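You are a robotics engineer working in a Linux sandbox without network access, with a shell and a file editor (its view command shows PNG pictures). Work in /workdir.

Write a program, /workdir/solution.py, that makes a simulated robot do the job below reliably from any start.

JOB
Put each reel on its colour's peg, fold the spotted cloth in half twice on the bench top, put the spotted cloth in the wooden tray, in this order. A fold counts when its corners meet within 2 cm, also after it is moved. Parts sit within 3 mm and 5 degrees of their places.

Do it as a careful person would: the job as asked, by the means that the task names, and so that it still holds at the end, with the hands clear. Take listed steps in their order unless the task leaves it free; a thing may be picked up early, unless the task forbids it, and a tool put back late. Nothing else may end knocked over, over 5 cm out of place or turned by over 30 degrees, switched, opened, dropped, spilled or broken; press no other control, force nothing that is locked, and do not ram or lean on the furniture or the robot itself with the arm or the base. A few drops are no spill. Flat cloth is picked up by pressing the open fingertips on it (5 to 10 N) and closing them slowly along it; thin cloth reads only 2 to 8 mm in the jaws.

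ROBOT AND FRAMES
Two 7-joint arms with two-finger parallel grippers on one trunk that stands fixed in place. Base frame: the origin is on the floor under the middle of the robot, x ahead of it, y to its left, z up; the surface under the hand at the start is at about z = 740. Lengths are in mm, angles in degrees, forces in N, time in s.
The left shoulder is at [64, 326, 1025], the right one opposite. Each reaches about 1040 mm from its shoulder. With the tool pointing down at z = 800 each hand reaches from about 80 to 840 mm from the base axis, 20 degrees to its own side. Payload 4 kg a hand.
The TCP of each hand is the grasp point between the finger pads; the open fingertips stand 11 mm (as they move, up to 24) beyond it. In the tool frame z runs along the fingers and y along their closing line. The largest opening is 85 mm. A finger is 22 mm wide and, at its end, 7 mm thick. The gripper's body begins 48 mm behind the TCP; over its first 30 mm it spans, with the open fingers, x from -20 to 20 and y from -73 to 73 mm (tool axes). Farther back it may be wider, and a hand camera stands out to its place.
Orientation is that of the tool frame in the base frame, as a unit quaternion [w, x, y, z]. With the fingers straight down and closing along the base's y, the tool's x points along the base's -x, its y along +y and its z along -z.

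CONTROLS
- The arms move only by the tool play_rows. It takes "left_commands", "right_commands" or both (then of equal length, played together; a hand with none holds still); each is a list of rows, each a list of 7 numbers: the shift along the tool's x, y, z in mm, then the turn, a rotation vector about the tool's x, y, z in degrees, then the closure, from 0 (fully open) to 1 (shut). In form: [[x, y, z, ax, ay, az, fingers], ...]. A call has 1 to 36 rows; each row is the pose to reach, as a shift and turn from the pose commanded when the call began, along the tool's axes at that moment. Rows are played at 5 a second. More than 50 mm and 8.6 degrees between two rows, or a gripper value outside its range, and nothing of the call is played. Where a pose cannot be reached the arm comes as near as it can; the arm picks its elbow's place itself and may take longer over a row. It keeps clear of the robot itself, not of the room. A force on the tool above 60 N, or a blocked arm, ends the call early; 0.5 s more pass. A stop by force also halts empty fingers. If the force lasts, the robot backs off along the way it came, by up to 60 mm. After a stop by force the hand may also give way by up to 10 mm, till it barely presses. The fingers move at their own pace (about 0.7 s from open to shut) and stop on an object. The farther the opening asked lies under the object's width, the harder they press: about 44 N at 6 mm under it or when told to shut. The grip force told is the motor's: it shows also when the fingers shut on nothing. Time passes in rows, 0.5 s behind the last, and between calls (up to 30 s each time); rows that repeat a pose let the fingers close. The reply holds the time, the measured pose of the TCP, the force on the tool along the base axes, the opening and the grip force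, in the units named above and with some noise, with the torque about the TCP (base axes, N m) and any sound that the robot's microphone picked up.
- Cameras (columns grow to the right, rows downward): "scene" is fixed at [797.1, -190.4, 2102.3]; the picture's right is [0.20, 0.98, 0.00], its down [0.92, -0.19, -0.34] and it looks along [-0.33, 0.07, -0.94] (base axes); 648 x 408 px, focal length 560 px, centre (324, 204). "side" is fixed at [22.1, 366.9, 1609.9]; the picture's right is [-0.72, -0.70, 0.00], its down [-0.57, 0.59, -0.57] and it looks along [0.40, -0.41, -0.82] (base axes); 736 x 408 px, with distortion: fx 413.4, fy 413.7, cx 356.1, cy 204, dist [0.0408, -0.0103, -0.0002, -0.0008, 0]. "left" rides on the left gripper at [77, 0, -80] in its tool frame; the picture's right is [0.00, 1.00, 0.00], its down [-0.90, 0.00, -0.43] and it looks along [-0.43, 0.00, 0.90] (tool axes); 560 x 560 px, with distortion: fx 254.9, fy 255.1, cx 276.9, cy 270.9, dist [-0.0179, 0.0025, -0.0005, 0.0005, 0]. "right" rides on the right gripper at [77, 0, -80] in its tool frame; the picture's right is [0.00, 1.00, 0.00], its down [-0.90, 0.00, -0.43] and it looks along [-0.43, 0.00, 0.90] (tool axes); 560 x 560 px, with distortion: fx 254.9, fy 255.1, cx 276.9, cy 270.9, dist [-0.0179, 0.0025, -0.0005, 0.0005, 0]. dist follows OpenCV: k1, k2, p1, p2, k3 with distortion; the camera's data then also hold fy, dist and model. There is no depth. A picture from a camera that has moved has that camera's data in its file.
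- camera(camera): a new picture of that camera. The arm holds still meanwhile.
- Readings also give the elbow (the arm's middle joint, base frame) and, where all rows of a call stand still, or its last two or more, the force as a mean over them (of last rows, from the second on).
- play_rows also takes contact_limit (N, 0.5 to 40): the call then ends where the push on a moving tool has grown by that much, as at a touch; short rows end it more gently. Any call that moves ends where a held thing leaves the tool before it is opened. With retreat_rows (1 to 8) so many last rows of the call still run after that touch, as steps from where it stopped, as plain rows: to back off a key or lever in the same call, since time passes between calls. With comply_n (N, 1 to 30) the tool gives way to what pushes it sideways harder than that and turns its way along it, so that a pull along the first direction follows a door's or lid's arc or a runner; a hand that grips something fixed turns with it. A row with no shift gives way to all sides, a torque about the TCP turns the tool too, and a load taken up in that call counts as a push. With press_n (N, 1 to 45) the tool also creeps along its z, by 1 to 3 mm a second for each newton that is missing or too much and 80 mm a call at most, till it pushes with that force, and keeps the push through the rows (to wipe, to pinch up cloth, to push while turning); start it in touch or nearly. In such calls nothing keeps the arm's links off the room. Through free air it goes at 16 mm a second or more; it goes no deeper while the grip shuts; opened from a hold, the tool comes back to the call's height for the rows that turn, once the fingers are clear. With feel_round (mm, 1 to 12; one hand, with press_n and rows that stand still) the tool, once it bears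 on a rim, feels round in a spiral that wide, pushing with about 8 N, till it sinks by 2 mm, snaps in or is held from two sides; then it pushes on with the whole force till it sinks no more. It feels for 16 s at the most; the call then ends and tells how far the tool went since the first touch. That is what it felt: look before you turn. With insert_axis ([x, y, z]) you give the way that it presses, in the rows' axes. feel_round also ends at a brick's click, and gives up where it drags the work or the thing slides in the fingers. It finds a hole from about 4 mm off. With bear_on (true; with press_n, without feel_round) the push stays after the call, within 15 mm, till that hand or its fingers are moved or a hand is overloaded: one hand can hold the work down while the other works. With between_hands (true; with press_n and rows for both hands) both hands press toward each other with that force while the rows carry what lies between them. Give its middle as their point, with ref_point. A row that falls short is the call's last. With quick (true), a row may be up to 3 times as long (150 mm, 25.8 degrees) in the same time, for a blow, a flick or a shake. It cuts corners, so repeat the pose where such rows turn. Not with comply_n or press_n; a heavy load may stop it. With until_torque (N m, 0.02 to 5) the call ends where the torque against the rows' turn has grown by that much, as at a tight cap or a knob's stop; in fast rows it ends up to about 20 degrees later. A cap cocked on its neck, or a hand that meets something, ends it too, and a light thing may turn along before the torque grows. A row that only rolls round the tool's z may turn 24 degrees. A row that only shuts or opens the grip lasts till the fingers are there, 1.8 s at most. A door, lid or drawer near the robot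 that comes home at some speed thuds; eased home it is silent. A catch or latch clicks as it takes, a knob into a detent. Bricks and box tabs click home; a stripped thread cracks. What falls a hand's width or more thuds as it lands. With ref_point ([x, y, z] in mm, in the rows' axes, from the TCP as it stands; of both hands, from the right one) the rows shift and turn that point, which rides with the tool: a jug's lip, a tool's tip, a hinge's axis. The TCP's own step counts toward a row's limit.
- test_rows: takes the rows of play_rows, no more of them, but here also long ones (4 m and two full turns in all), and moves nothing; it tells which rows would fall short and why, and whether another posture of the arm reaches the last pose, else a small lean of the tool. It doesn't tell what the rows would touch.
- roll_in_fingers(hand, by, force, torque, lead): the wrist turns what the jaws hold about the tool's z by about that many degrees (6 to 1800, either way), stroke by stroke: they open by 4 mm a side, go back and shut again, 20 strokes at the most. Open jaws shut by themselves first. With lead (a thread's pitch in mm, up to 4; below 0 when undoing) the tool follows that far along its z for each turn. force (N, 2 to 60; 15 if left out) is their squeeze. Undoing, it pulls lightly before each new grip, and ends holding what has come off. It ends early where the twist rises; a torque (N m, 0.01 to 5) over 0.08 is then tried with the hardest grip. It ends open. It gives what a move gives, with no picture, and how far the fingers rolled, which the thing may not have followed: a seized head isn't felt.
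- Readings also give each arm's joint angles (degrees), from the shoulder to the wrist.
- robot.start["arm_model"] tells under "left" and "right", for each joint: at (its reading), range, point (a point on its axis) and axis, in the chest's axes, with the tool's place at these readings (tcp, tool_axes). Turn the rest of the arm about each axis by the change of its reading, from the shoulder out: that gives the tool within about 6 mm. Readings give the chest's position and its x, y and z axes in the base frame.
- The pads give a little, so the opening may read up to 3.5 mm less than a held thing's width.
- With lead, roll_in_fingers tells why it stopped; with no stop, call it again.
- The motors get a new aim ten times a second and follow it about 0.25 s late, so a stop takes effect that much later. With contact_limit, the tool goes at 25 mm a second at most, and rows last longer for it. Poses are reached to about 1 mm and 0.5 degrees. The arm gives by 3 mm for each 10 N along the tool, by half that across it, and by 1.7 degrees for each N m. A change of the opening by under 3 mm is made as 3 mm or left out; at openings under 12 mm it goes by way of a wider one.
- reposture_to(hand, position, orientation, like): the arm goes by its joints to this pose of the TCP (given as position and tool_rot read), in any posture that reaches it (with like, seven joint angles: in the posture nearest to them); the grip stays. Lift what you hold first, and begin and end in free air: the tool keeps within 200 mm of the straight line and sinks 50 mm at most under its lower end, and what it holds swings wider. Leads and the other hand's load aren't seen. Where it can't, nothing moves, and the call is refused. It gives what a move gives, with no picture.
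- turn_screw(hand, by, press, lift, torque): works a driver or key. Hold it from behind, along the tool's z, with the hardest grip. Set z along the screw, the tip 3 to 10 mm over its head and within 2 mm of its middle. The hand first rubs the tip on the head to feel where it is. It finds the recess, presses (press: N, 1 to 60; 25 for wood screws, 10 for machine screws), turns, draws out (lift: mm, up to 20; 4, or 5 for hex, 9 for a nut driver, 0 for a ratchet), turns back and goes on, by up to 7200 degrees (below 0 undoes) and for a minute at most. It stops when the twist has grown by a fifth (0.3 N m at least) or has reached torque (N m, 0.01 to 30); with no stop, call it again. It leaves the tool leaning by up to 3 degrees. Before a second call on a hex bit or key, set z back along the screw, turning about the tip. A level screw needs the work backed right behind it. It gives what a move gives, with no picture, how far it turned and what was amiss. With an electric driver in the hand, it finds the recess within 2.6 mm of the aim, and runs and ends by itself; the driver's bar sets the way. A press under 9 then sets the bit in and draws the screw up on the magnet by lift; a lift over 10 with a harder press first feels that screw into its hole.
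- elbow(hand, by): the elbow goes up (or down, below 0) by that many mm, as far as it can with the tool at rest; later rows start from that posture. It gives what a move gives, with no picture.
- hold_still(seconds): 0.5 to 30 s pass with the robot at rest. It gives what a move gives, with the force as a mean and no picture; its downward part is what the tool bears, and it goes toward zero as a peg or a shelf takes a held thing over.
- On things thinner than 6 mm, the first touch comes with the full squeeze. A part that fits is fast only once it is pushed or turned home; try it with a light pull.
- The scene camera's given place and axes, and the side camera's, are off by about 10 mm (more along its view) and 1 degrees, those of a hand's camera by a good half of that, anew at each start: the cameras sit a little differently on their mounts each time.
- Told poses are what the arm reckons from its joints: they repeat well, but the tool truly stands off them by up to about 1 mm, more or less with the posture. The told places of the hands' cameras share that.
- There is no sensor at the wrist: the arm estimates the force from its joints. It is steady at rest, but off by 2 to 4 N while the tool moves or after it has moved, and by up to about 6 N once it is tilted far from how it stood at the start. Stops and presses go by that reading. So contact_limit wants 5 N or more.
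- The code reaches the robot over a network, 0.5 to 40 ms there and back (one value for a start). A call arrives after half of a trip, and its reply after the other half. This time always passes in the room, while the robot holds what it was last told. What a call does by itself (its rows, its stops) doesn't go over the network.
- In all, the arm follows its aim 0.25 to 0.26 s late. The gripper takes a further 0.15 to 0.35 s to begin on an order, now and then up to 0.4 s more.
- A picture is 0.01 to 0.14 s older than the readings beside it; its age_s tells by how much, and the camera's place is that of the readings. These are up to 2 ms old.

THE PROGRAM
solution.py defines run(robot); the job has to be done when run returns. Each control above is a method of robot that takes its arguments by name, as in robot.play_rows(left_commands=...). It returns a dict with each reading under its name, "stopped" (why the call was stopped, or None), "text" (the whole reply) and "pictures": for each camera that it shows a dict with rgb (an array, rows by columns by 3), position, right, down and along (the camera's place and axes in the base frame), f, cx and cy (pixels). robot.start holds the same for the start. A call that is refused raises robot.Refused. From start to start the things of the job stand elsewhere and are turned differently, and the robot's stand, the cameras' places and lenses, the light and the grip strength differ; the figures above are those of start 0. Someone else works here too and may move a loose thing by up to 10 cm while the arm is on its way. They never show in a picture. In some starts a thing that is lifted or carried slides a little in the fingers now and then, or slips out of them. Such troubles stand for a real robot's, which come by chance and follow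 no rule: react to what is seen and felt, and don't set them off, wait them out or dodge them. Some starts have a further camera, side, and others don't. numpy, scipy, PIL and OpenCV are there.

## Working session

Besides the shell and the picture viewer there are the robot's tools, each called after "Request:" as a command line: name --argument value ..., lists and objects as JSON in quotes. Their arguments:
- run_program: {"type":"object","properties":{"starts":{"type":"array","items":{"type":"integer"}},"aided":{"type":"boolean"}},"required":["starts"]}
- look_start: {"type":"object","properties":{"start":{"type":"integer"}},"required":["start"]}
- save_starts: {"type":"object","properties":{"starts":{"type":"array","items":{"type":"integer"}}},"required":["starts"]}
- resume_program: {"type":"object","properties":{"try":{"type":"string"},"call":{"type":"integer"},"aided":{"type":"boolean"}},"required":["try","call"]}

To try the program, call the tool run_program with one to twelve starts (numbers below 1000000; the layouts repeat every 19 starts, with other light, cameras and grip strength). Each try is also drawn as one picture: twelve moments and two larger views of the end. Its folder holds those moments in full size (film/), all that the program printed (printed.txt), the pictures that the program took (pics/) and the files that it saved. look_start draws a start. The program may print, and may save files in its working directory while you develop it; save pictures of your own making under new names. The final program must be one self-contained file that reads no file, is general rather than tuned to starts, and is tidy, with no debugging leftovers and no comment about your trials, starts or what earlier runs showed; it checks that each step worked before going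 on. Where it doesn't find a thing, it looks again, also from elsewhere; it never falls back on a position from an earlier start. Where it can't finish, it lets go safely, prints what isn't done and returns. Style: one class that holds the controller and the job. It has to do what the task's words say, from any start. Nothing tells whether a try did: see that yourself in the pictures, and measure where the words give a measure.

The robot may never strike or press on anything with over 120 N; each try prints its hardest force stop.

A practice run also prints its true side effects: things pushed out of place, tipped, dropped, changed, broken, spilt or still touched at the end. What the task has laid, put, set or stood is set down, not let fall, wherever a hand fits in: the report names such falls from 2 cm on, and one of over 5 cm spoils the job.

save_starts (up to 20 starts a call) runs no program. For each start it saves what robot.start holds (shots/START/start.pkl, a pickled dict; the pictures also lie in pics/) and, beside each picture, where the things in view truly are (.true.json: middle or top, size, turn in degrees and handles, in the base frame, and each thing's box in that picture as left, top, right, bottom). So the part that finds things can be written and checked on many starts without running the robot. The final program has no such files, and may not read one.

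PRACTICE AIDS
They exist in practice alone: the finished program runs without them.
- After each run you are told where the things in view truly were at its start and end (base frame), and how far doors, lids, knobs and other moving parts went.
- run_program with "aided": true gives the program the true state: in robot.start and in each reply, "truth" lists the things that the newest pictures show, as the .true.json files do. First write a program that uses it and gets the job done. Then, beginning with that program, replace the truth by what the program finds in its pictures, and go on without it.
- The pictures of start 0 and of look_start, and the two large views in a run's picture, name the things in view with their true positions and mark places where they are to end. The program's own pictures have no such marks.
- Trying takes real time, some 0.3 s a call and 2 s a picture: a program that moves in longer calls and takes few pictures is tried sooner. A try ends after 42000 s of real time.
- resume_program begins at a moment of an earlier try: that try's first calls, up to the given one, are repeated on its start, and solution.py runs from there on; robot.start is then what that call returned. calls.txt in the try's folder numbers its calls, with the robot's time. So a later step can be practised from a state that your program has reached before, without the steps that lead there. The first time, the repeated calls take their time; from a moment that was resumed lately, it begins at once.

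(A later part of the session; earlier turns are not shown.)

View /workdir/view/a.png

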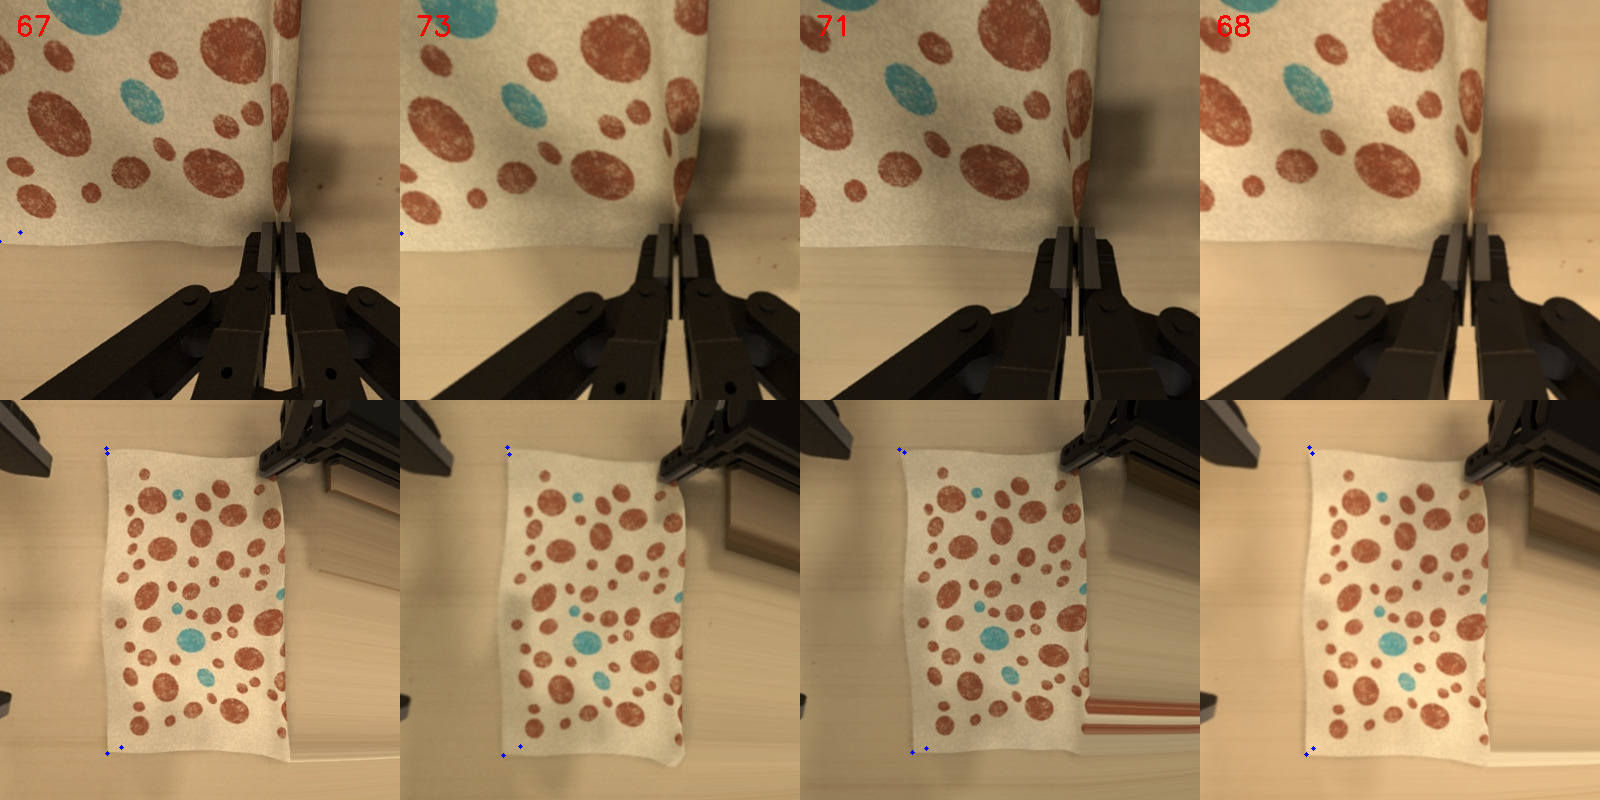

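```bash
cd /workdir; wc -l src/*.py dev/*.py | tail -60; cat src/a_head.py src/a_tools.py
```

```text
     1 dev/emb3.py
     1 dev/emb5.py
     2 dev/keys.py
    26 dev/kin.py
    12 dev/last.py
    37 dev/lib.py
    15 dev/mont.py
    11 dev/multi.py
    23 dev/off.py
    17 dev/ov.py
    14 dev/ov2.py
    12 dev/own.py
    16 dev/own2.py
    13 dev/pk.py
    15 dev/pk2.py
     6 dev/reach.py
    10 dev/sheet.py
    12 dev/side.py
    13 dev/t1.py
    17 dev/t10.py
    11 dev/t11.py
    18 dev/t12.py
    15 dev/t13.py
    16 dev/t2.py
    21 dev/t3.py
     8 dev/t4.py
     8 dev/t5.py
     9 dev/t6.py
    16 dev/t7.py
    12 dev/t8.py
    14 dev/t9.py
    18 dev/top.py
    29 dev/x_c.py
    94 dev/x_cloth.py
    32 dev/x_data.py
    35 dev/x_fold.py
    15 dev/x_g.py
    21 dev/x_i.py
    51 dev/x_j.py
    21 dev/x_k.py
    26 dev/x_l.py
    15 dev/x_l7.py
    15 dev/x_m.py
    26 dev/x_n.py
     8 dev/x_n2.py
    26 dev/x_o.py
    19 dev/x_p.py
    25 dev/x_q.py
    10 dev/x_r.py
    18 dev/x_reels.py
    20 dev/x_s.py
    12 dev/x_stand.py
    23 dev/x_t.py
    17 dev/x_u.py
    23 dev/x_v.py
    42 dev/x_w.py
    53 dev/x_y.py
    32 dev/x_z.py
     8 dev/zoom.py
  3028 total
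"""Put the reels on their pegs, fold the spotted cloth twice and lay it in the tray."""
from collections import namedtuple
from itertools import combinations, product

import cv2
import numpy as np
from scipy import ndimage
from scipy.optimize import least_squares
from scipy.sparse.csgraph import connected_components
from scipy.spatial import cKDTree
from scipy.spatial.transform import Rotation

X, Y, Z = np.eye(3)
HANDS = ("left", "right")
SIDE = {"left": 1, "right": -1}
FULL_OPENING = 85.0
FINGER_REACH = ([0, 20, 30, 40, 50, 60, 70, 85], [24, 23.6, 23, 22.1, 20.7, 18.9, 16.4, 11])
FINGER_WIDTH = 22.0
WRIST_BEHIND_TCP = 310.0
CAMERA_IN_TOOL = np.array([77.0, 0.0, -80.0])
EASY_POSTURE = [-10, 25, -35, 85, 15, 75, 140]
BENCH_Z = 740.0
CLOTH_Z = BENCH_Z + 1.5
LAYER_Z = (CLOTH_Z, CLOTH_Z + 2.5, CLOTH_Z + 7.0)
COLOURS = ("red", "yellow", "blue", "green", "black")
DARK = len(COLOURS)
REEL_RADIUS, REEL_LENGTH = 14.5, 40.0
PEG_PITCH, PEG_LENGTH = 49.2, 30.0
# Shifts along the tool's x and y, as complex numbers, by which a reel feels for its peg.
PEG_SEARCH = [0] + [radius * np.exp(1j * np.radians(angle + turn)) for radius, turn in ((1.9, 0), (3.3, 30), (3.8, 0))
                    for angle in (0, 180, 60, 240, 300, 120)]
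DISC_Z = BENCH_Z + 23.3
BOARD_Z = BENCH_Z + 9.0
TRAY_SIZE, TRAY_Z = (255.0, 225.0), BENCH_Z + 25.0
CARRY_Z = BENCH_Z + 112.0
# Yaw, pitch, height and offset from the cloth's middle of the views that calibrate a hand's camera.
CLOTH_VIEWS = ((30, -7, 400, 0, 0), (80, -28, 300, 20, -80), (100, -7, 200, -100, 120),
               (140, 10, 290, 0, 0), (190, -7, 200, 100, 120), (240, -7, 320, -90, -90))

# The fingertips' way, level and in height, that lays the hanging cloth down folded once.
FIRST_LAY = ((0, 15, 138, 178, 295), (181, 174, 154, 134, 11))
# How the middle line is pinched: the grips' distance from the hems, and the opening.
RIDGE_INSET, RIDGE_OPENING = 17.0, 38.0
# The raised hem's height, the attitude of the hand that clamps it, and the way of its lower finger under the hem.
TENT_HEIGHT = 95.0
CLAMP_ATTITUDE, CLAMP_OPENING = (-104, -22, 50), 54.0
CLAMP_WAY = ((-51, -80, 42), (-54, -52, 12), (-9, -52, 12), (-12, -104, 12))
TENT_CORNER = np.array([-57.0, -127.0, 0.0])
# From the clamp's fingertips: the other hand along the hem, and the cloth's corner along the strip and the hem.
HEM_SPAN, HEM_BACK, CLAMPED_CORNER = 122.0, 15.0, np.array([-40.0, -41.0, 0.0])
HEM_ANGLES = ((-10, -25, -66), (-48, -58, -80), (5, 8, 10))
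LOWER_MIDDLE = np.array([0.0, -5.0, 0.0])
RELEASE = (72, 22, 30, 20)
# Ways of the clamp's fingertips, ahead and in height, with the cloth's slope in the jaws:
# they lift the strip, lay its lower half down, and bring the hem back onto that.
HEM_LIFT = ((0, 110, 45), (30, 210, 60), (30, 290, 70))
SECOND_DRAG = ((15, 275, 70), (110, 245, 70), (175, 195, 70), (240, 130, 70))
SECOND_LAY = ((85, 108, 62), (35, 68, 55), (10, 35, 52), (0, 14, 52))
# Estimated gaps between the corners of a fold above this are beyond what the cameras could get wrong.
WORST_GAP = 30.0
# Half the length and width of the twice folded cloth, the packet.
PACKET_HALF = (75.0, 90.0)
# The pinch at the packet's folded tip: the inner finger's distance from it, the opening, and how high it is raised.
TIP_DEPTH, TIP_OPENING, TIP_HEIGHT = 36.0, 42.0, 80.0
# The clamp on the packet's last crease: attitude with that crease ahead, how far it goes in, its roll in the tray.
NOSE_ATTITUDE, NOSE_DEPTH, NOSE_ROLL = np.array([-76, -22, -50]), 32.0, -35.0
# The clamp's place from the tray's middle, inward and to the left of that.
NOSE_IN_TRAY = (20.0, -12.0)
# The clamp's height over the bench at so many millimetres before its place in the tray.
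OVER_RIM = ((0, 50, 110, 200, 260), (17, 36, 48, 48, 22))

Part = namedtuple("Part", "place turn score fit")
Cloth = namedtuple("Cloth", "spots outline corners")
# The top layer's spots, where the creases meet, the last crease's outward normal, the widest gap between corners.
Packet = namedtuple("Packet", "spots tip ahead gap")


def attitude(yaw=0.0, pitch=0.0, roll=0.0):
    """Tool axes. All zero: fingers down, closing along y; pitch leans the fingers away from the camera."""
    turn = Rotation.from_euler("ZYX", [yaw, -pitch, roll], degrees=True)
    return turn.as_matrix() @ np.diag([-1.0, 1.0, -1.0])


def heading(degrees):
    return np.array([np.cos(np.radians(degrees)), np.sin(np.radians(degrees)), 0.0])


def bearing(vector):
    return np.degrees(np.arctan2(vector[1], vector[0]))


def unit(vector):
    return vector / np.linalg.norm(vector, axis=-1, keepdims=True)


def wrap(angle, period=360.0):
    return (angle + period / 2) % period - period / 2


def pose(point, yaw=0.0, pitch=0.0, roll=0.0, opening=FULL_OPENING):
    """A hand's pose: TCP, attitude and opening in one vector, so that poses can be interpolated."""
    return np.array([*point, yaw, pitch, roll, opening], float)


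def tip_pose(point, yaw=0.0, pitch=0.0, roll=0.0, opening=FULL_OPENING):
    """The pose that puts the middle between the fingertips at a point."""
    along = attitude(yaw, pitch, roll)[:, 2]
    return pose(point - along * np.interp(opening, *FINGER_REACH), yaw, pitch, roll, opening)


def corner_pose(point, yaw, pitch, opening=0.0):
    """The pose that puts the lowest edge of the leaning fingertips at a point."""
    edge = attitude(yaw, pitch)[:, 0] * FINGER_WIDTH / 2 * np.clip(pitch / 12, -1, 1)
    return tip_pose(point - edge, yaw, pitch, opening=opening)


def clamp_pose(point, angles=CLAMP_ATTITUDE, opening=CLAMP_OPENING):
    """The pose of a rolled hand that puts the tip of its lower finger at a point."""
    closing = attitude(*angles)[:, 1]
    return tip_pose(point + closing * np.sign(closing[2]) * opening / 2, *angles, opening)


def moved(start, shift=(0, 0, 0), opening=None):
    return np.array([*(start[:3] + shift), *start[3:6], start[6] if opening is None else opening])




def flat(vector):
    return np.array([vector[0], vector[1], 0.0])


def at_height(point, z):
    return np.array([point[0], point[1], z])


def across(vector):
    """The level direction a quarter turn to the left of a vector."""
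    return heading(bearing(vector) + 90)


def meeting_point(origins, directions):
    """The point nearest to some lines, and its distance from each."""
    normals = np.eye(3) - directions[:, :, None] * directions[:, None, :]
    point = np.linalg.lstsq(normals.sum(0), np.einsum("nij,nj->i", normals, origins), rcond=None)[0]
    return point, np.linalg.norm(np.einsum("nij,nj->ni", normals, point - origins), axis=1)


def fitted_line(points):
    middle = points.mean(0)
    return middle, np.linalg.svd(points - middle, full_matrices=False)[2][0]


def blurred(image, sigma):
    return cv2.GaussianBlur(image.astype(np.float32), (0, 0), sigma)


def blueness(rgb):
    """Blue over red: the light's strength drops out, and pale cloth stands out from pale wood."""
    light = np.log(blurred(rgb, 1.2).clip(0) + 3)
    return light[..., 2] - light[..., 0]


def local_level(values, mask, sigma):
    """The mean of the masked values around each pixel."""
    small = [cv2.resize(a.astype(np.float32), None, fx=0.125, fy=0.125, interpolation=cv2.INTER_AREA)
             for a in (values * mask, mask)]
    total, weight = (blurred(a, sigma / 8) + 1e-3 * a.mean() for a in small)
    return cv2.resize(total / np.maximum(weight, 1e-9), values.shape[::-1])


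def match_spots(known, seen, least=8):
    """Lay known spots (x, y, signed radius) on seen ones.

    Gives the turn and the shift as complex numbers and the paired indices, or None.
    """
    if min(len(known), len(seen)) < least:
        return None
    a, b = (s[:, 0] + 1j * s[:, 1] for s in (known, seen))
    alike = np.abs(known[:, 2, None] - seen[:, 2]) < 0.8 + 0.15 * np.abs(seen[:, 2])
    guesses = []
    for m, n in combinations(np.argsort(-np.abs(seen[:, 2]))[:9], 2):
        first, second = np.meshgrid(a[alike[:, m]], a[alike[:, n]])
        fits = np.abs(np.abs(second - first) / abs(b[n] - b[m]) - 1) < 0.15
        turns = (b[n] - b[m]) / (second - first)[fits]
        guesses.extend(zip(turns, b[m] - turns * first[fits]))
    if not guesses:
        return None
    turns, shifts = np.array(guesses).T
    places = (b - shifts[:, None]) / turns[:, None]
    gaps, nearest = cKDTree(known[:, :2]).query(np.stack([places.real, places.imag], axis=-1))
    turn, shift = guesses[np.argmax(np.sum(alike[nearest, np.arange(len(b))] * np.exp(-(gaps / 4) ** 2), axis=1))]
    for limit in (6, 5, 4, 4):
        gaps = np.where(alike, np.abs((turn * a + shift)[:, None] - b), np.inf)
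        i = np.flatnonzero(gaps.min(1) < limit)
        j = gaps.argmin(1)[i]
        if len(i) < least:
            return None
        turn = np.vdot(a[i] - a[i].mean(), b[j] - b[j].mean()) / np.sum(np.abs(a[i] - a[i].mean()) ** 2)
        shift = b[j].mean() - turn * a[i].mean()
    turn /= abs(turn)
    return turn, b[j].mean() - turn * a[i].mean(), i, j


def carried(points, turn, shift):
    """Points of the bench's plane, turned and shifted."""
    places = turn * (points[..., 0] + 1j * points[..., 1]) + shift
    return np.stack([places.real, places.imag, points[..., 2]], axis=-1)


def whole_corners(corners):
    """The flat cloth's corners, a parallelogram. One that is hidden or draped is put where the others say it is."""
    heights, corners = corners[:, 2], corners * (X + Y) + CLOTH_Z * Z
    signs = np.array([[1], [-1], [1], [-1]])
    if np.linalg.norm(np.sum(signs * corners, axis=0)) < 5:
        return corners - signs * np.mean(signs * corners, axis=0)
    choices = []
    for k in range(4):
        others = (k + np.arange(1, 4)) % 4
        a, b, c = corners[others]
        skew = abs(unit(a - b) @ unit(c - b))
        if skew < 0.08:
            flatness = np.linalg.norm(a - b) + np.linalg.norm(c - b) - heights[others].sum() - 100 * skew
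            choices.append((flatness, np.roll([a + c - b, a, b, c], k, axis=0)))
    return max(choices, key=lambda choice: choice[0])[1] if choices else None


def above(values, limit, width=0.16):
    return np.clip(0.5 + (values - limit) / width, 0, 1)


def colour_maps(rgb, valid):
    """How much each pixel looks like each of the COLOURS, and how dark it is, measured against the wood."""
    light = rgb.sum(2)
    wood = np.median(rgb[valid & (light > np.percentile(light[valid], 60))], axis=0)
    level = np.log((blurred(rgb, 0.7) + 4) / (wood + 4))
    warm, cool, bright = level[..., 0] - level[..., 1], level[..., 2] - level[..., 1], level.max(2)
    coloured = [above(warm, 0.52, 0.25) * above(cool, -0.55),
                above(0.65 * bright - cool, 0.38, 0.25) * above(warm, -0.06) * above(-warm, -0.5),
                above(cool, 0.44, 0.2) * above(warm, -0.55),
                above(-warm, 0.13) * above(-cool, 0.26)]
    black = np.maximum(above(-bright, 1.1, 0.4), above(-bright, 0.5) * above(cool - warm, 0.2, 0.12))
    black *= above(cool, -0.3) * (1 - np.max(coloured, axis=0))
    return np.dstack([*coloured, black, above(-bright, 0.7, 0.8)]).astype(np.float32)


def ring(radius, z, count, normal, area, channel, gain, cost):
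    """Samples of a surface: point, normal (None: outward), area, map, and the score gain * map - cost."""
    around = np.array([heading(a) for a in (np.arange(count) + 0.37 * (z + radius)) * 360 / count])
    normals = around if normal is None else np.tile(normal, (count, 1))
    return np.c_[around * radius + z * Z, normals, np.tile([area / count, channel, gain, cost], (count, 1))]


def reel_shape(colour):
    channel = COLOURS.index(colour)
    band = 2 * np.pi * REEL_RADIUS * 3.4
    parts = [ring(REEL_RADIUS - 0.8, z, 22, None, band, channel, 2, 1) for z in np.linspace(-15.3, 15.3, 10)]
    for end in (-1, 1):
        z = end * REEL_LENGTH / 2
        parts += [ring(1.5, z, 4, end * Z, 150, DARK, 1, 0), ring(2.6, z, 10, end * Z, 350, DARK, 1, 0),
                  ring(5.5, z, 14, end * Z, 500, DARK, -1, 0),
                  ring(13, z, 16, end * Z, 300, channel, -1, 0)]
    return np.concatenate(parts)


def peg_shape(colour):
    """A peg on its coloured disc, from the disc's middle."""
    channel = COLOURS.index(colour)
    parts = [ring(r, 0, 20, Z, area, channel, gain, 0)
             for r, area, gain in ((11, 150, 1), (16.5, 400, 1), (20, 400, -1), (24, 150, -1))]
    for radius, top, gain in ((2.0, PEG_LENGTH - 1, 1), (6.5, PEG_LENGTH + 3, -1)):
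        parts += [ring(radius, z, 8, None, 150, channel, gain, 0) for z in np.linspace(top - 18, top, 6)]
    return np.concatenate(parts)


def stand_shape(colours=COLOURS):
    along = np.eye(10)[0] * PEG_PITCH
    return np.concatenate([peg_shape(colour) + (COLOURS.index(colour) - 2) * along for colour in colours])


def standing_on(axis):
    """The least turn that brings z onto an axis."""
    return Rotation.align_vectors([axis], [Z])[0]


def hand_surface(opening):
    """Points on the outside of the gripper, in the tool's frame."""
    inner, tip = opening / 2, np.interp(opening, *FINGER_REACH)
    boxes = [((-11, 11), (inner + 1, inner + 8), (tip - 20, tip)), ((-11, 11), (inner + 2, inner + 15), (tip - 40, tip - 22)),
             ((-20, 20), (inner + 4, inner + 30), (-48, tip - 42)), ((-20, 20), (0, 73), (-78, -48)),
             ((-60, -35), (0, 38), (-125, -80)), ((65, 100), (0, 38), (-110, -75)), ((-45, 45), (0, 45), (-260, -125))]
    points = np.array([p for box in boxes for p in product(*(np.linspace(*span, 4) for span in box))])
    return np.r_[points, points * [1, -1, 1]]


def folded(points, origin, normal):
    """Where points beyond a crease lie once they are folded back over it."""
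    return points - 2 * np.multiply.outer((points - origin) @ normal, normal)


def edge_point(outline, origin, direction):
    """Where a line from a point inside the cloth leaves its outline; NaN if that part was not seen."""
    along = (outline - origin) @ direction
    close = (np.abs((outline - origin) @ across(direction)) < 14) & (along > 0)
    return origin + direction * (np.median(along[close]) if close.sum() > 5 else np.nan)


def tray_shape():
    """The tray's rim, dark inside and pale outside, from the middle of its top."""
    parts = []
    for inset, gain in ((30, 1), (12, 1), (3, 2), (-4, -2), (-14, -2)):
        x, y = np.array(TRAY_SIZE) / 2 - inset
        points = [(a * x, b * y, 0) for t in np.linspace(-0.9, 0.9, 8) for a, b in ((t, 1), (t, -1), (1, t), (-1, t))]
        parts.append(np.c_[points, np.tile([*Z, 100, DARK, gain, 0], (len(points), 1))])
    return np.concatenate(parts)
```

```bash
cd /workdir; cat src/b_motion.py src/c_sight.py
```

```text
class Job:
    """Controller and job."""

    class Trouble(Exception):
        """A step could not be done."""

    def __init__(self, robot):
        self.robot = robot
        self.state = robot.start
        chest = np.array(robot.start["chest position"])
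        axes = np.array(robot.start["chest axes"])
        self.shoulder = {h: chest + np.array(robot.start["arm_model"][h]["point"][1]) @ axes for h in HANDS}
        self.aim = {h: pose(self.state[h + "_position"]) for h in HANDS}
        self.mount = {h: np.zeros(6) for h in HANDS}
        self.cloth = self.cloth_middle = self.stand = self.tray = self.held = None
        self.reels, self.seated = {}, []

    # ------------------------------------------------------------------ moving

    def measured(self, hand):
        w, x, y, z = self.state[hand + "_tool_rot"]
        return np.array(self.state[hand + "_position"]), Rotation.from_quat([x, y, z, w]).as_matrix()

    def here(self, hand):
        """The measured pose, with the yaw on the same turn as the last aim and the opening last asked."""
        point, axes = self.measured(hand)
        yaw, pitch, roll = Rotation.from_matrix(axes @ attitude()).as_euler("ZYX", degrees=True)
        last = self.aim[hand]
        return pose(point, last[3] + wrap(yaw - last[3]), -pitch, roll, last[6])

    def width(self, hand):
        return self.state[hand + "_width"]

    def shortfall(self, hand):
        """How far, in mm or degrees, the hand is from its last aim."""
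        return np.abs(self.here(hand) - self.aim[hand]).max()

    def rows(self, hand, poses):
        point, axes = self.measured(hand)
        return [[*map(float, (p[:3] - point) @ axes),
                 *map(float, Rotation.from_matrix(axes.T @ attitude(*p[3:6])).as_rotvec(degrees=True)),
                 float(np.clip(1 - p[6] / FULL_OPENING, 0, 1))] for p in poses]

    def sample(self, paths, step, turn, least):
        """Cut the hands' waypoints into rows that keep in step with each other."""
        knots = np.stack([[self.here(h), *np.atleast_2d(path)] for h, path in paths.items()], axis=1)
        rows = []
        for a, b in zip(knots, knots[1:]):
            count = max(np.linalg.norm((b - a)[:, :3], axis=1).max() / step,
                        np.linalg.norm((b - a)[:, 3:6], axis=1).max() / turn, least)
            rows.extend(np.linspace(a, b, int(np.ceil(count)) + 1)[1:])
        return np.array(rows)

    def play(self, paths, step=40.0, turn=7.0, least=1, settle=0, **options):
        """Follow waypoints. Gives the reason of an early end, or None."""
        rows = self.sample(paths, step, turn, least)
        rows = np.concatenate([rows, rows[-1:].repeat(settle, axis=0)])
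        while len(rows):
            turned = np.abs(rows[:, :, 3] - [self.here(h)[3] for h in paths]).max(axis=1)
            count = min(36, np.argmax(turned > 160) or len(rows))
            batch, rows = rows[:count], rows[count:]
            commands = {h + "_commands": self.rows(h, batch[:, i]) for i, h in enumerate(paths)}
            self.state = self.robot.play_rows(**commands, **options)
            for i, hand in enumerate(paths):
                self.aim[hand] = batch[-1, i]
            if self.state["stopped"]:
                return self.state["stopped"]
            if "out of reach" in self.state["text"] and max(map(self.shortfall, paths)) > 4:
                return "out of reach"
        return None

    def go(self, paths, **options):
        """Follow waypoints through free space; raise if the hands don't get there."""
        stop = self.play(paths, **options)
        for _ in range(2):
            if stop and "left the tool" in stop:
                stop = self.play({h: np.atleast_2d(p)[-1] for h, p in paths.items()}, **options)
        if stop:
            raise self.Trouble(f"a move ended early ({stop})")

    def rise(self, hand):
        start = self.here(hand)
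        if start[2] < CARRY_Z - 5:
            self.go({hand: moved(start, Z * (CARRY_Z - start[2]))})

    def can_reach(self, paths, step=150.0, turn=45.0):
        rows = self.sample(paths, step, turn, 1)
        if len(rows) > 36:
            rows = rows[np.linspace(0, len(rows) - 1, 36).round().astype(int)]
        reply = self.robot.test_rows(**{h + "_commands": self.rows(h, rows[:, i]) for i, h in enumerate(paths)})
        return "fall short" not in reply["text"]

    def stretch(self, hand, target):
        """The vector from the shoulder to the wrist at a pose."""
        return target[:3] - attitude(*target[3:6])[:, 2] * WRIST_BEHIND_TCP - self.shoulder[hand]

    def within_reach(self, hand, target):
        """The pose, shifted level so that the arm is neither stretched nor cramped."""
        arm = self.stretch(hand, target)
        level = np.linalg.norm(arm[:2])
        limit = np.sqrt(max(690.0 ** 2 - arm[2] ** 2, 0))
        return moved(target, np.append(arm[:2], 0) * (np.clip(level, 290, limit) / level - 1))

    def reposture(self, hand, target):
        x, y, z, w = map(float, Rotation.from_matrix(attitude(*target[3:6])).as_quat())
        self.state = self.robot.reposture_to(hand=hand, position=[float(v) for v in target[:3]],
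                                             orientation=[w, x, y, z], like=EASY_POSTURE)
        self.aim[hand] = moved(target, opening=self.aim[hand][6])

    def viewpoint(self, hand, point, height, yaw=0.0, pitch=-7.0):
        """A reachable pose from which the camera, at about that height, has a point of the bench well in view."""
        camera = at_height(point, BENCH_Z + height) - heading(yaw) * height * np.tan(np.radians(pitch + 7))
        return self.within_reach(hand, pose(camera - attitude(yaw, pitch) @ CAMERA_IN_TOOL, yaw, pitch))


    # ------------------------------------------------------------------ cameras

    def snap(self, hand):
        view = dict(self.robot.camera(camera=hand)["pictures"][hand], hand=hand)
        view["valid"] = self.clear_of_fingers(view, *self.measured(hand), self.width(hand))
        return view

    def clear_of_fingers(self, view, tcp, axes, opening):
        hidden = np.zeros(view["rgb"].shape[:2], np.uint8)
        inner, tip = opening / 2 - 7, np.interp(opening, *FINGER_REACH) + 5
        edges = ((inner, tip), (inner + 22, tip), (95, -45), (inner - 2, -25))
        for side in (-1, 1):
            finger = np.array([[x, side * y, z] for x in (-17, 17) for y, z in edges])
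            pixels = self.project(view, tcp + finger @ axes.T).round().astype(np.int32)
            cv2.fillConvexPoly(hidden, cv2.convexHull(pixels), 1)
        hidden[np.flatnonzero(hidden.any(1))[0] + 130:] = 1
        hidden[[0, 1]] = hidden[:, [0, 1, -2, -1]] = 1
        return hidden == 0

    def look_from(self, hand, target):
        self.go({hand: target}, settle=2)
        return self.snap(hand)

    def look_down(self, hand, point, height, yaws, pitch=-7.0):
        """Views of a point of the bench from several sides. Where the way is barred, the arm changes its posture."""
        if abs(self.here(hand)[3] - yaws[0]) > abs(self.here(hand)[3] - yaws[-1]):
            yaws = yaws[::-1]
        self.rise(hand)
        views = []
        for yaw in yaws:
            target = self.viewpoint(hand, point, height, yaw, pitch)
            if not self.can_reach({hand: target}):
                self.reposture(hand, target)
            views.append(self.look_from(hand, target))
        return views

    def lens(self, view):
        """The camera's place and axes, with the error of its mount taken out."""
        shift, turn = np.split(self.mount[view["hand"]], 2)
        axes = np.array([view["right"], view["down"], view["along"]])
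        return view["position"] + shift @ axes, Rotation.from_rotvec(turn, degrees=True).as_matrix() @ axes

    def project(self, view, points):
        place, axes = self.lens(view)
        seen = (points - place) @ axes.T
        x, y = (np.clip(seen[..., i] / np.maximum(seen[..., 2], 1e-3), -2, 2) for i in range(2))
        k1, k2, p1, p2, _ = view["dist"]
        r2 = x * x + y * y
        bend = 1 + k1 * r2 + k2 * r2 * r2
        return np.stack([view["cx"] + view["f"] * (x * bend + 2 * p1 * x * y + p2 * (r2 + 2 * x * x)),
                         view["cy"] + view["fy"] * (y * bend + 2 * p2 * x * y + p1 * (r2 + 2 * y * y))], axis=-1)

    def rays(self, view, pixels):
        matrix = np.array([[view["f"], 0, view["cx"]], [0, view["fy"], view["cy"]], [0, 0, 1]])
        ideal = cv2.undistortPoints(np.array(pixels, float).reshape(-1, 1, 2), matrix, np.array(view["dist"]))[:, 0]
        return unit(np.c_[ideal, np.ones(len(ideal))] @ self.lens(view)[1])

    def on_level(self, view, pixels, z):
        place, rays = self.lens(view)[0], self.rays(view, pixels)
        return place + rays * ((z - place[2]) / rays[:, 2:])

    def colours_at(self, view, points):
        """The colours seen at a grid of points, and which of them are in view and clear of the fingers."""
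        u, v = np.moveaxis(self.project(view, points).astype(np.float32), -1, 0)
        rgb = cv2.remap(view["rgb"].astype(np.float32), u, v, cv2.INTER_LINEAR, borderMode=cv2.BORDER_REPLICATE)
        return rgb, cv2.remap(view["valid"].astype(np.uint8), u, v, cv2.INTER_NEAREST) > 0

    def plan(self, view, middle, half, z):
        """The view as seen from straight above, a pixel a millimetre: its points, colours and valid pixels."""
        x, y = np.mgrid[-half:half, -half:half]
        points = np.stack([x + middle[0], y + middle[1], np.full(x.shape, z)], axis=-1)
        return points, *self.colours_at(view, points)

    def calibrate(self, views):
        """Find how the hand cameras sit on their mounts, from the cloth's spots seen from several sides."""
        known = max((v["spots"] for v in views), key=len)
        tracks = []
        for view in views:
            match = match_spots(known, view["spots"], least=25)
            if match:
                places = np.c_[view["spots"][match[3], :2], np.full(len(match[3]), CLOTH_Z)]
                tracks.append((view, match[2], self.project(view, places)))
        if min(sum(view["hand"] == hand for view, _, _ in tracks) for hand in HANDS) < 3:
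            return False
        spot = np.concatenate([track[1] for track in tracks])

        def scatter(mounts):
            self.mount = dict(zip(HANDS, np.split(mounts, 2)))
            places = np.concatenate([self.on_level(view, pixels, CLOTH_Z)[:, :2] for view, _, pixels in tracks])
            means = np.stack([np.bincount(spot, c)[spot] for c in places.T], axis=1) / np.bincount(spot)[spot, None]
            return np.r_[(places - means).ravel(), mounts * np.tile([0.05] * 3 + [0.5] * 3, 2)]

        mounts = least_squares(scatter, np.zeros(12)).x
        mounts = least_squares(scatter, mounts, loss="cauchy", f_scale=0.3).x
        return np.median(np.abs(scatter(mounts))) < 0.6

    # ------------------------------------------------------------------ seeing the cloth

    def find_spots(self, view, middle, half, z=CLOTH_Z):
        """The cloth's spots as x, y and radius; the radius of a brown one is negative."""
        points, rgb, valid = self.plan(view, middle, half, z)
        if valid.sum() < 1000:
            return np.zeros((0, 3))
        tint = blueness(rgb)
        light = rgb.sum(2)
        ground = valid & (light > np.percentile(light[valid], 50))
        tint -= np.percentile(tint[ground], 75)
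        spots = []
        for sign, limit in ((-1, 0.3), (1, 0.35)):
            labels, _ = ndimage.label((sign * tint > limit) | ~valid)
            for index, box in enumerate(ndimage.find_objects(labels), 1):
                blob = labels[box] == index
                if 30 < blob.sum() < 1100 and valid[box][blob].all():
                    places = points[box][blob][:, :2]
                    short, long = np.sqrt(np.linalg.eigvalsh(np.cov(places.T)))
                    if long < 2.2 * short and 4 * np.pi * short * long < 1.15 * blob.sum():
                        spots.append([*places.mean(0), sign * np.sqrt(blob.sum() / np.pi)])
        if len(spots) < 4:
            return np.zeros((0, 3))
        spots = np.array(spots)
        tree = cKDTree(spots[:, :2])
        _, groups = connected_components(tree.sparse_distance_matrix(tree, 48.0))
        return spots[groups == np.bincount(groups).argmax()]

    def outline(self, view, spots, z=CLOTH_Z, margin=45):
        """The points of the cloth's outline around some of its spots, as far as it is in view."""
        points, rgb, valid = self.plan(view, spots[:, :2].mean(0), 320, z)
        tint = blueness(rgb)
        hull = cv2.convexHull((spots[:, 1::-1] - points[0, 0, 1::-1]).round().astype(np.int32))
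        core = cv2.fillConvexPoly(np.zeros(tint.shape, np.uint8), hull, 1) > 0
        away = ndimage.distance_transform_edt(~core)
        near = away < margin
        tint -= np.percentile(tint[core & valid], 65)
        plain = ndimage.binary_erosion(valid & (tint > -0.24) & (tint < 0.16), iterations=4)
        cloth = local_level(tint, plain & (away < 6), 25)
        wood = local_level(tint, plain & (away > margin - 5) & (away < margin + 25), 35)
        mask = (tint > (cloth + np.minimum(wood, cloth - 0.05)) / 2) & (tint < 0.3) & near | core
        mask = ndimage.binary_opening(ndimage.binary_fill_holes(mask | ~valid & near), iterations=2)
        contours, _ = cv2.findContours(mask.astype(np.uint8), cv2.RETR_EXTERNAL, cv2.CHAIN_APPROX_NONE)
        columns, rows = max(contours, key=cv2.contourArea)[:, 0].T
        clear = ndimage.binary_erosion(valid & near, iterations=4)[rows, columns]
        return points[rows[clear], columns[clear]]

    def corner_of(self, outline, near, directions):
        """Where the two edges meet that leave a corner in about these directions; None if they aren't seen."""
        inward = unit(directions.sum(0))
        outline = outline[np.linalg.norm(outline - near, axis=1) < 70]
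        if len(outline) < 40:
            return None
        tip = outline[np.argmin(outline @ inward)]
        distance = np.linalg.norm(outline - tip, axis=1)
        side = np.argmax((outline - tip) @ directions.T, axis=1)
        edges = [outline[(distance > 4) & (distance < 28) & (side == k)] for k in range(2)]
        if min(map(len, edges)) < 15:
            return None
        origins, lines = map(np.array, zip(*map(fitted_line, edges)))
        if np.abs(np.sum(lines * directions, axis=1)).min() < 0.85:
            return None
        return meeting_point(origins, lines)[0] - 0.7 * inward

    def corner_from(self, views, outlines, near, directions):
        """A corner of the cloth in space, where the views' lines of sight to it meet; NaN if they don't."""
        found = [(self.lens(view)[0], self.corner_of(outline, near, directions)) for view, outline in zip(views, outlines)]
        found = np.array([pair for pair in found if pair[1] is not None])
        while len(found) >= 3:
            corner, misses = meeting_point(found[:, 0], unit(found[:, 1] - found[:, 0]))
            if misses.max() < 2.5:
                return corner
            found = np.delete(found, misses.argmax(), axis=0)
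        return np.full(3, np.nan)

    def learn_cloth(self, views):
        """The flat cloth's spots, outline and corners (near left, near right, far right, far left); or None."""
        for view in views:
            view["spots"] = self.find_spots(view, self.cloth_middle, 300)
        views = [view for view in views if len(view["spots"]) > 25]
        spots = max((view["spots"] for view in views), key=len)
        outlines = [self.outline(view, view["spots"]) for view in views]
        ahead = heading(wrap(cv2.minAreaRect(spots[:, :2].astype(np.float32))[2], 90))
        corners = []
        for a, b in ((-1, 1), (-1, -1), (1, -1), (1, 1)):
            sides = np.array([a * ahead, b * across(ahead)])
            near = at_height(spots[np.argmax(spots[:, :2] @ sides.sum(0)[:2])], CLOTH_Z) + 12 * sides.sum(0)
            corners.append(self.corner_from(views, outlines, near, -sides))
        corners = whole_corners(np.array(corners))
        return None if corners is None else Cloth(spots, np.concatenate(outlines), corners)
```

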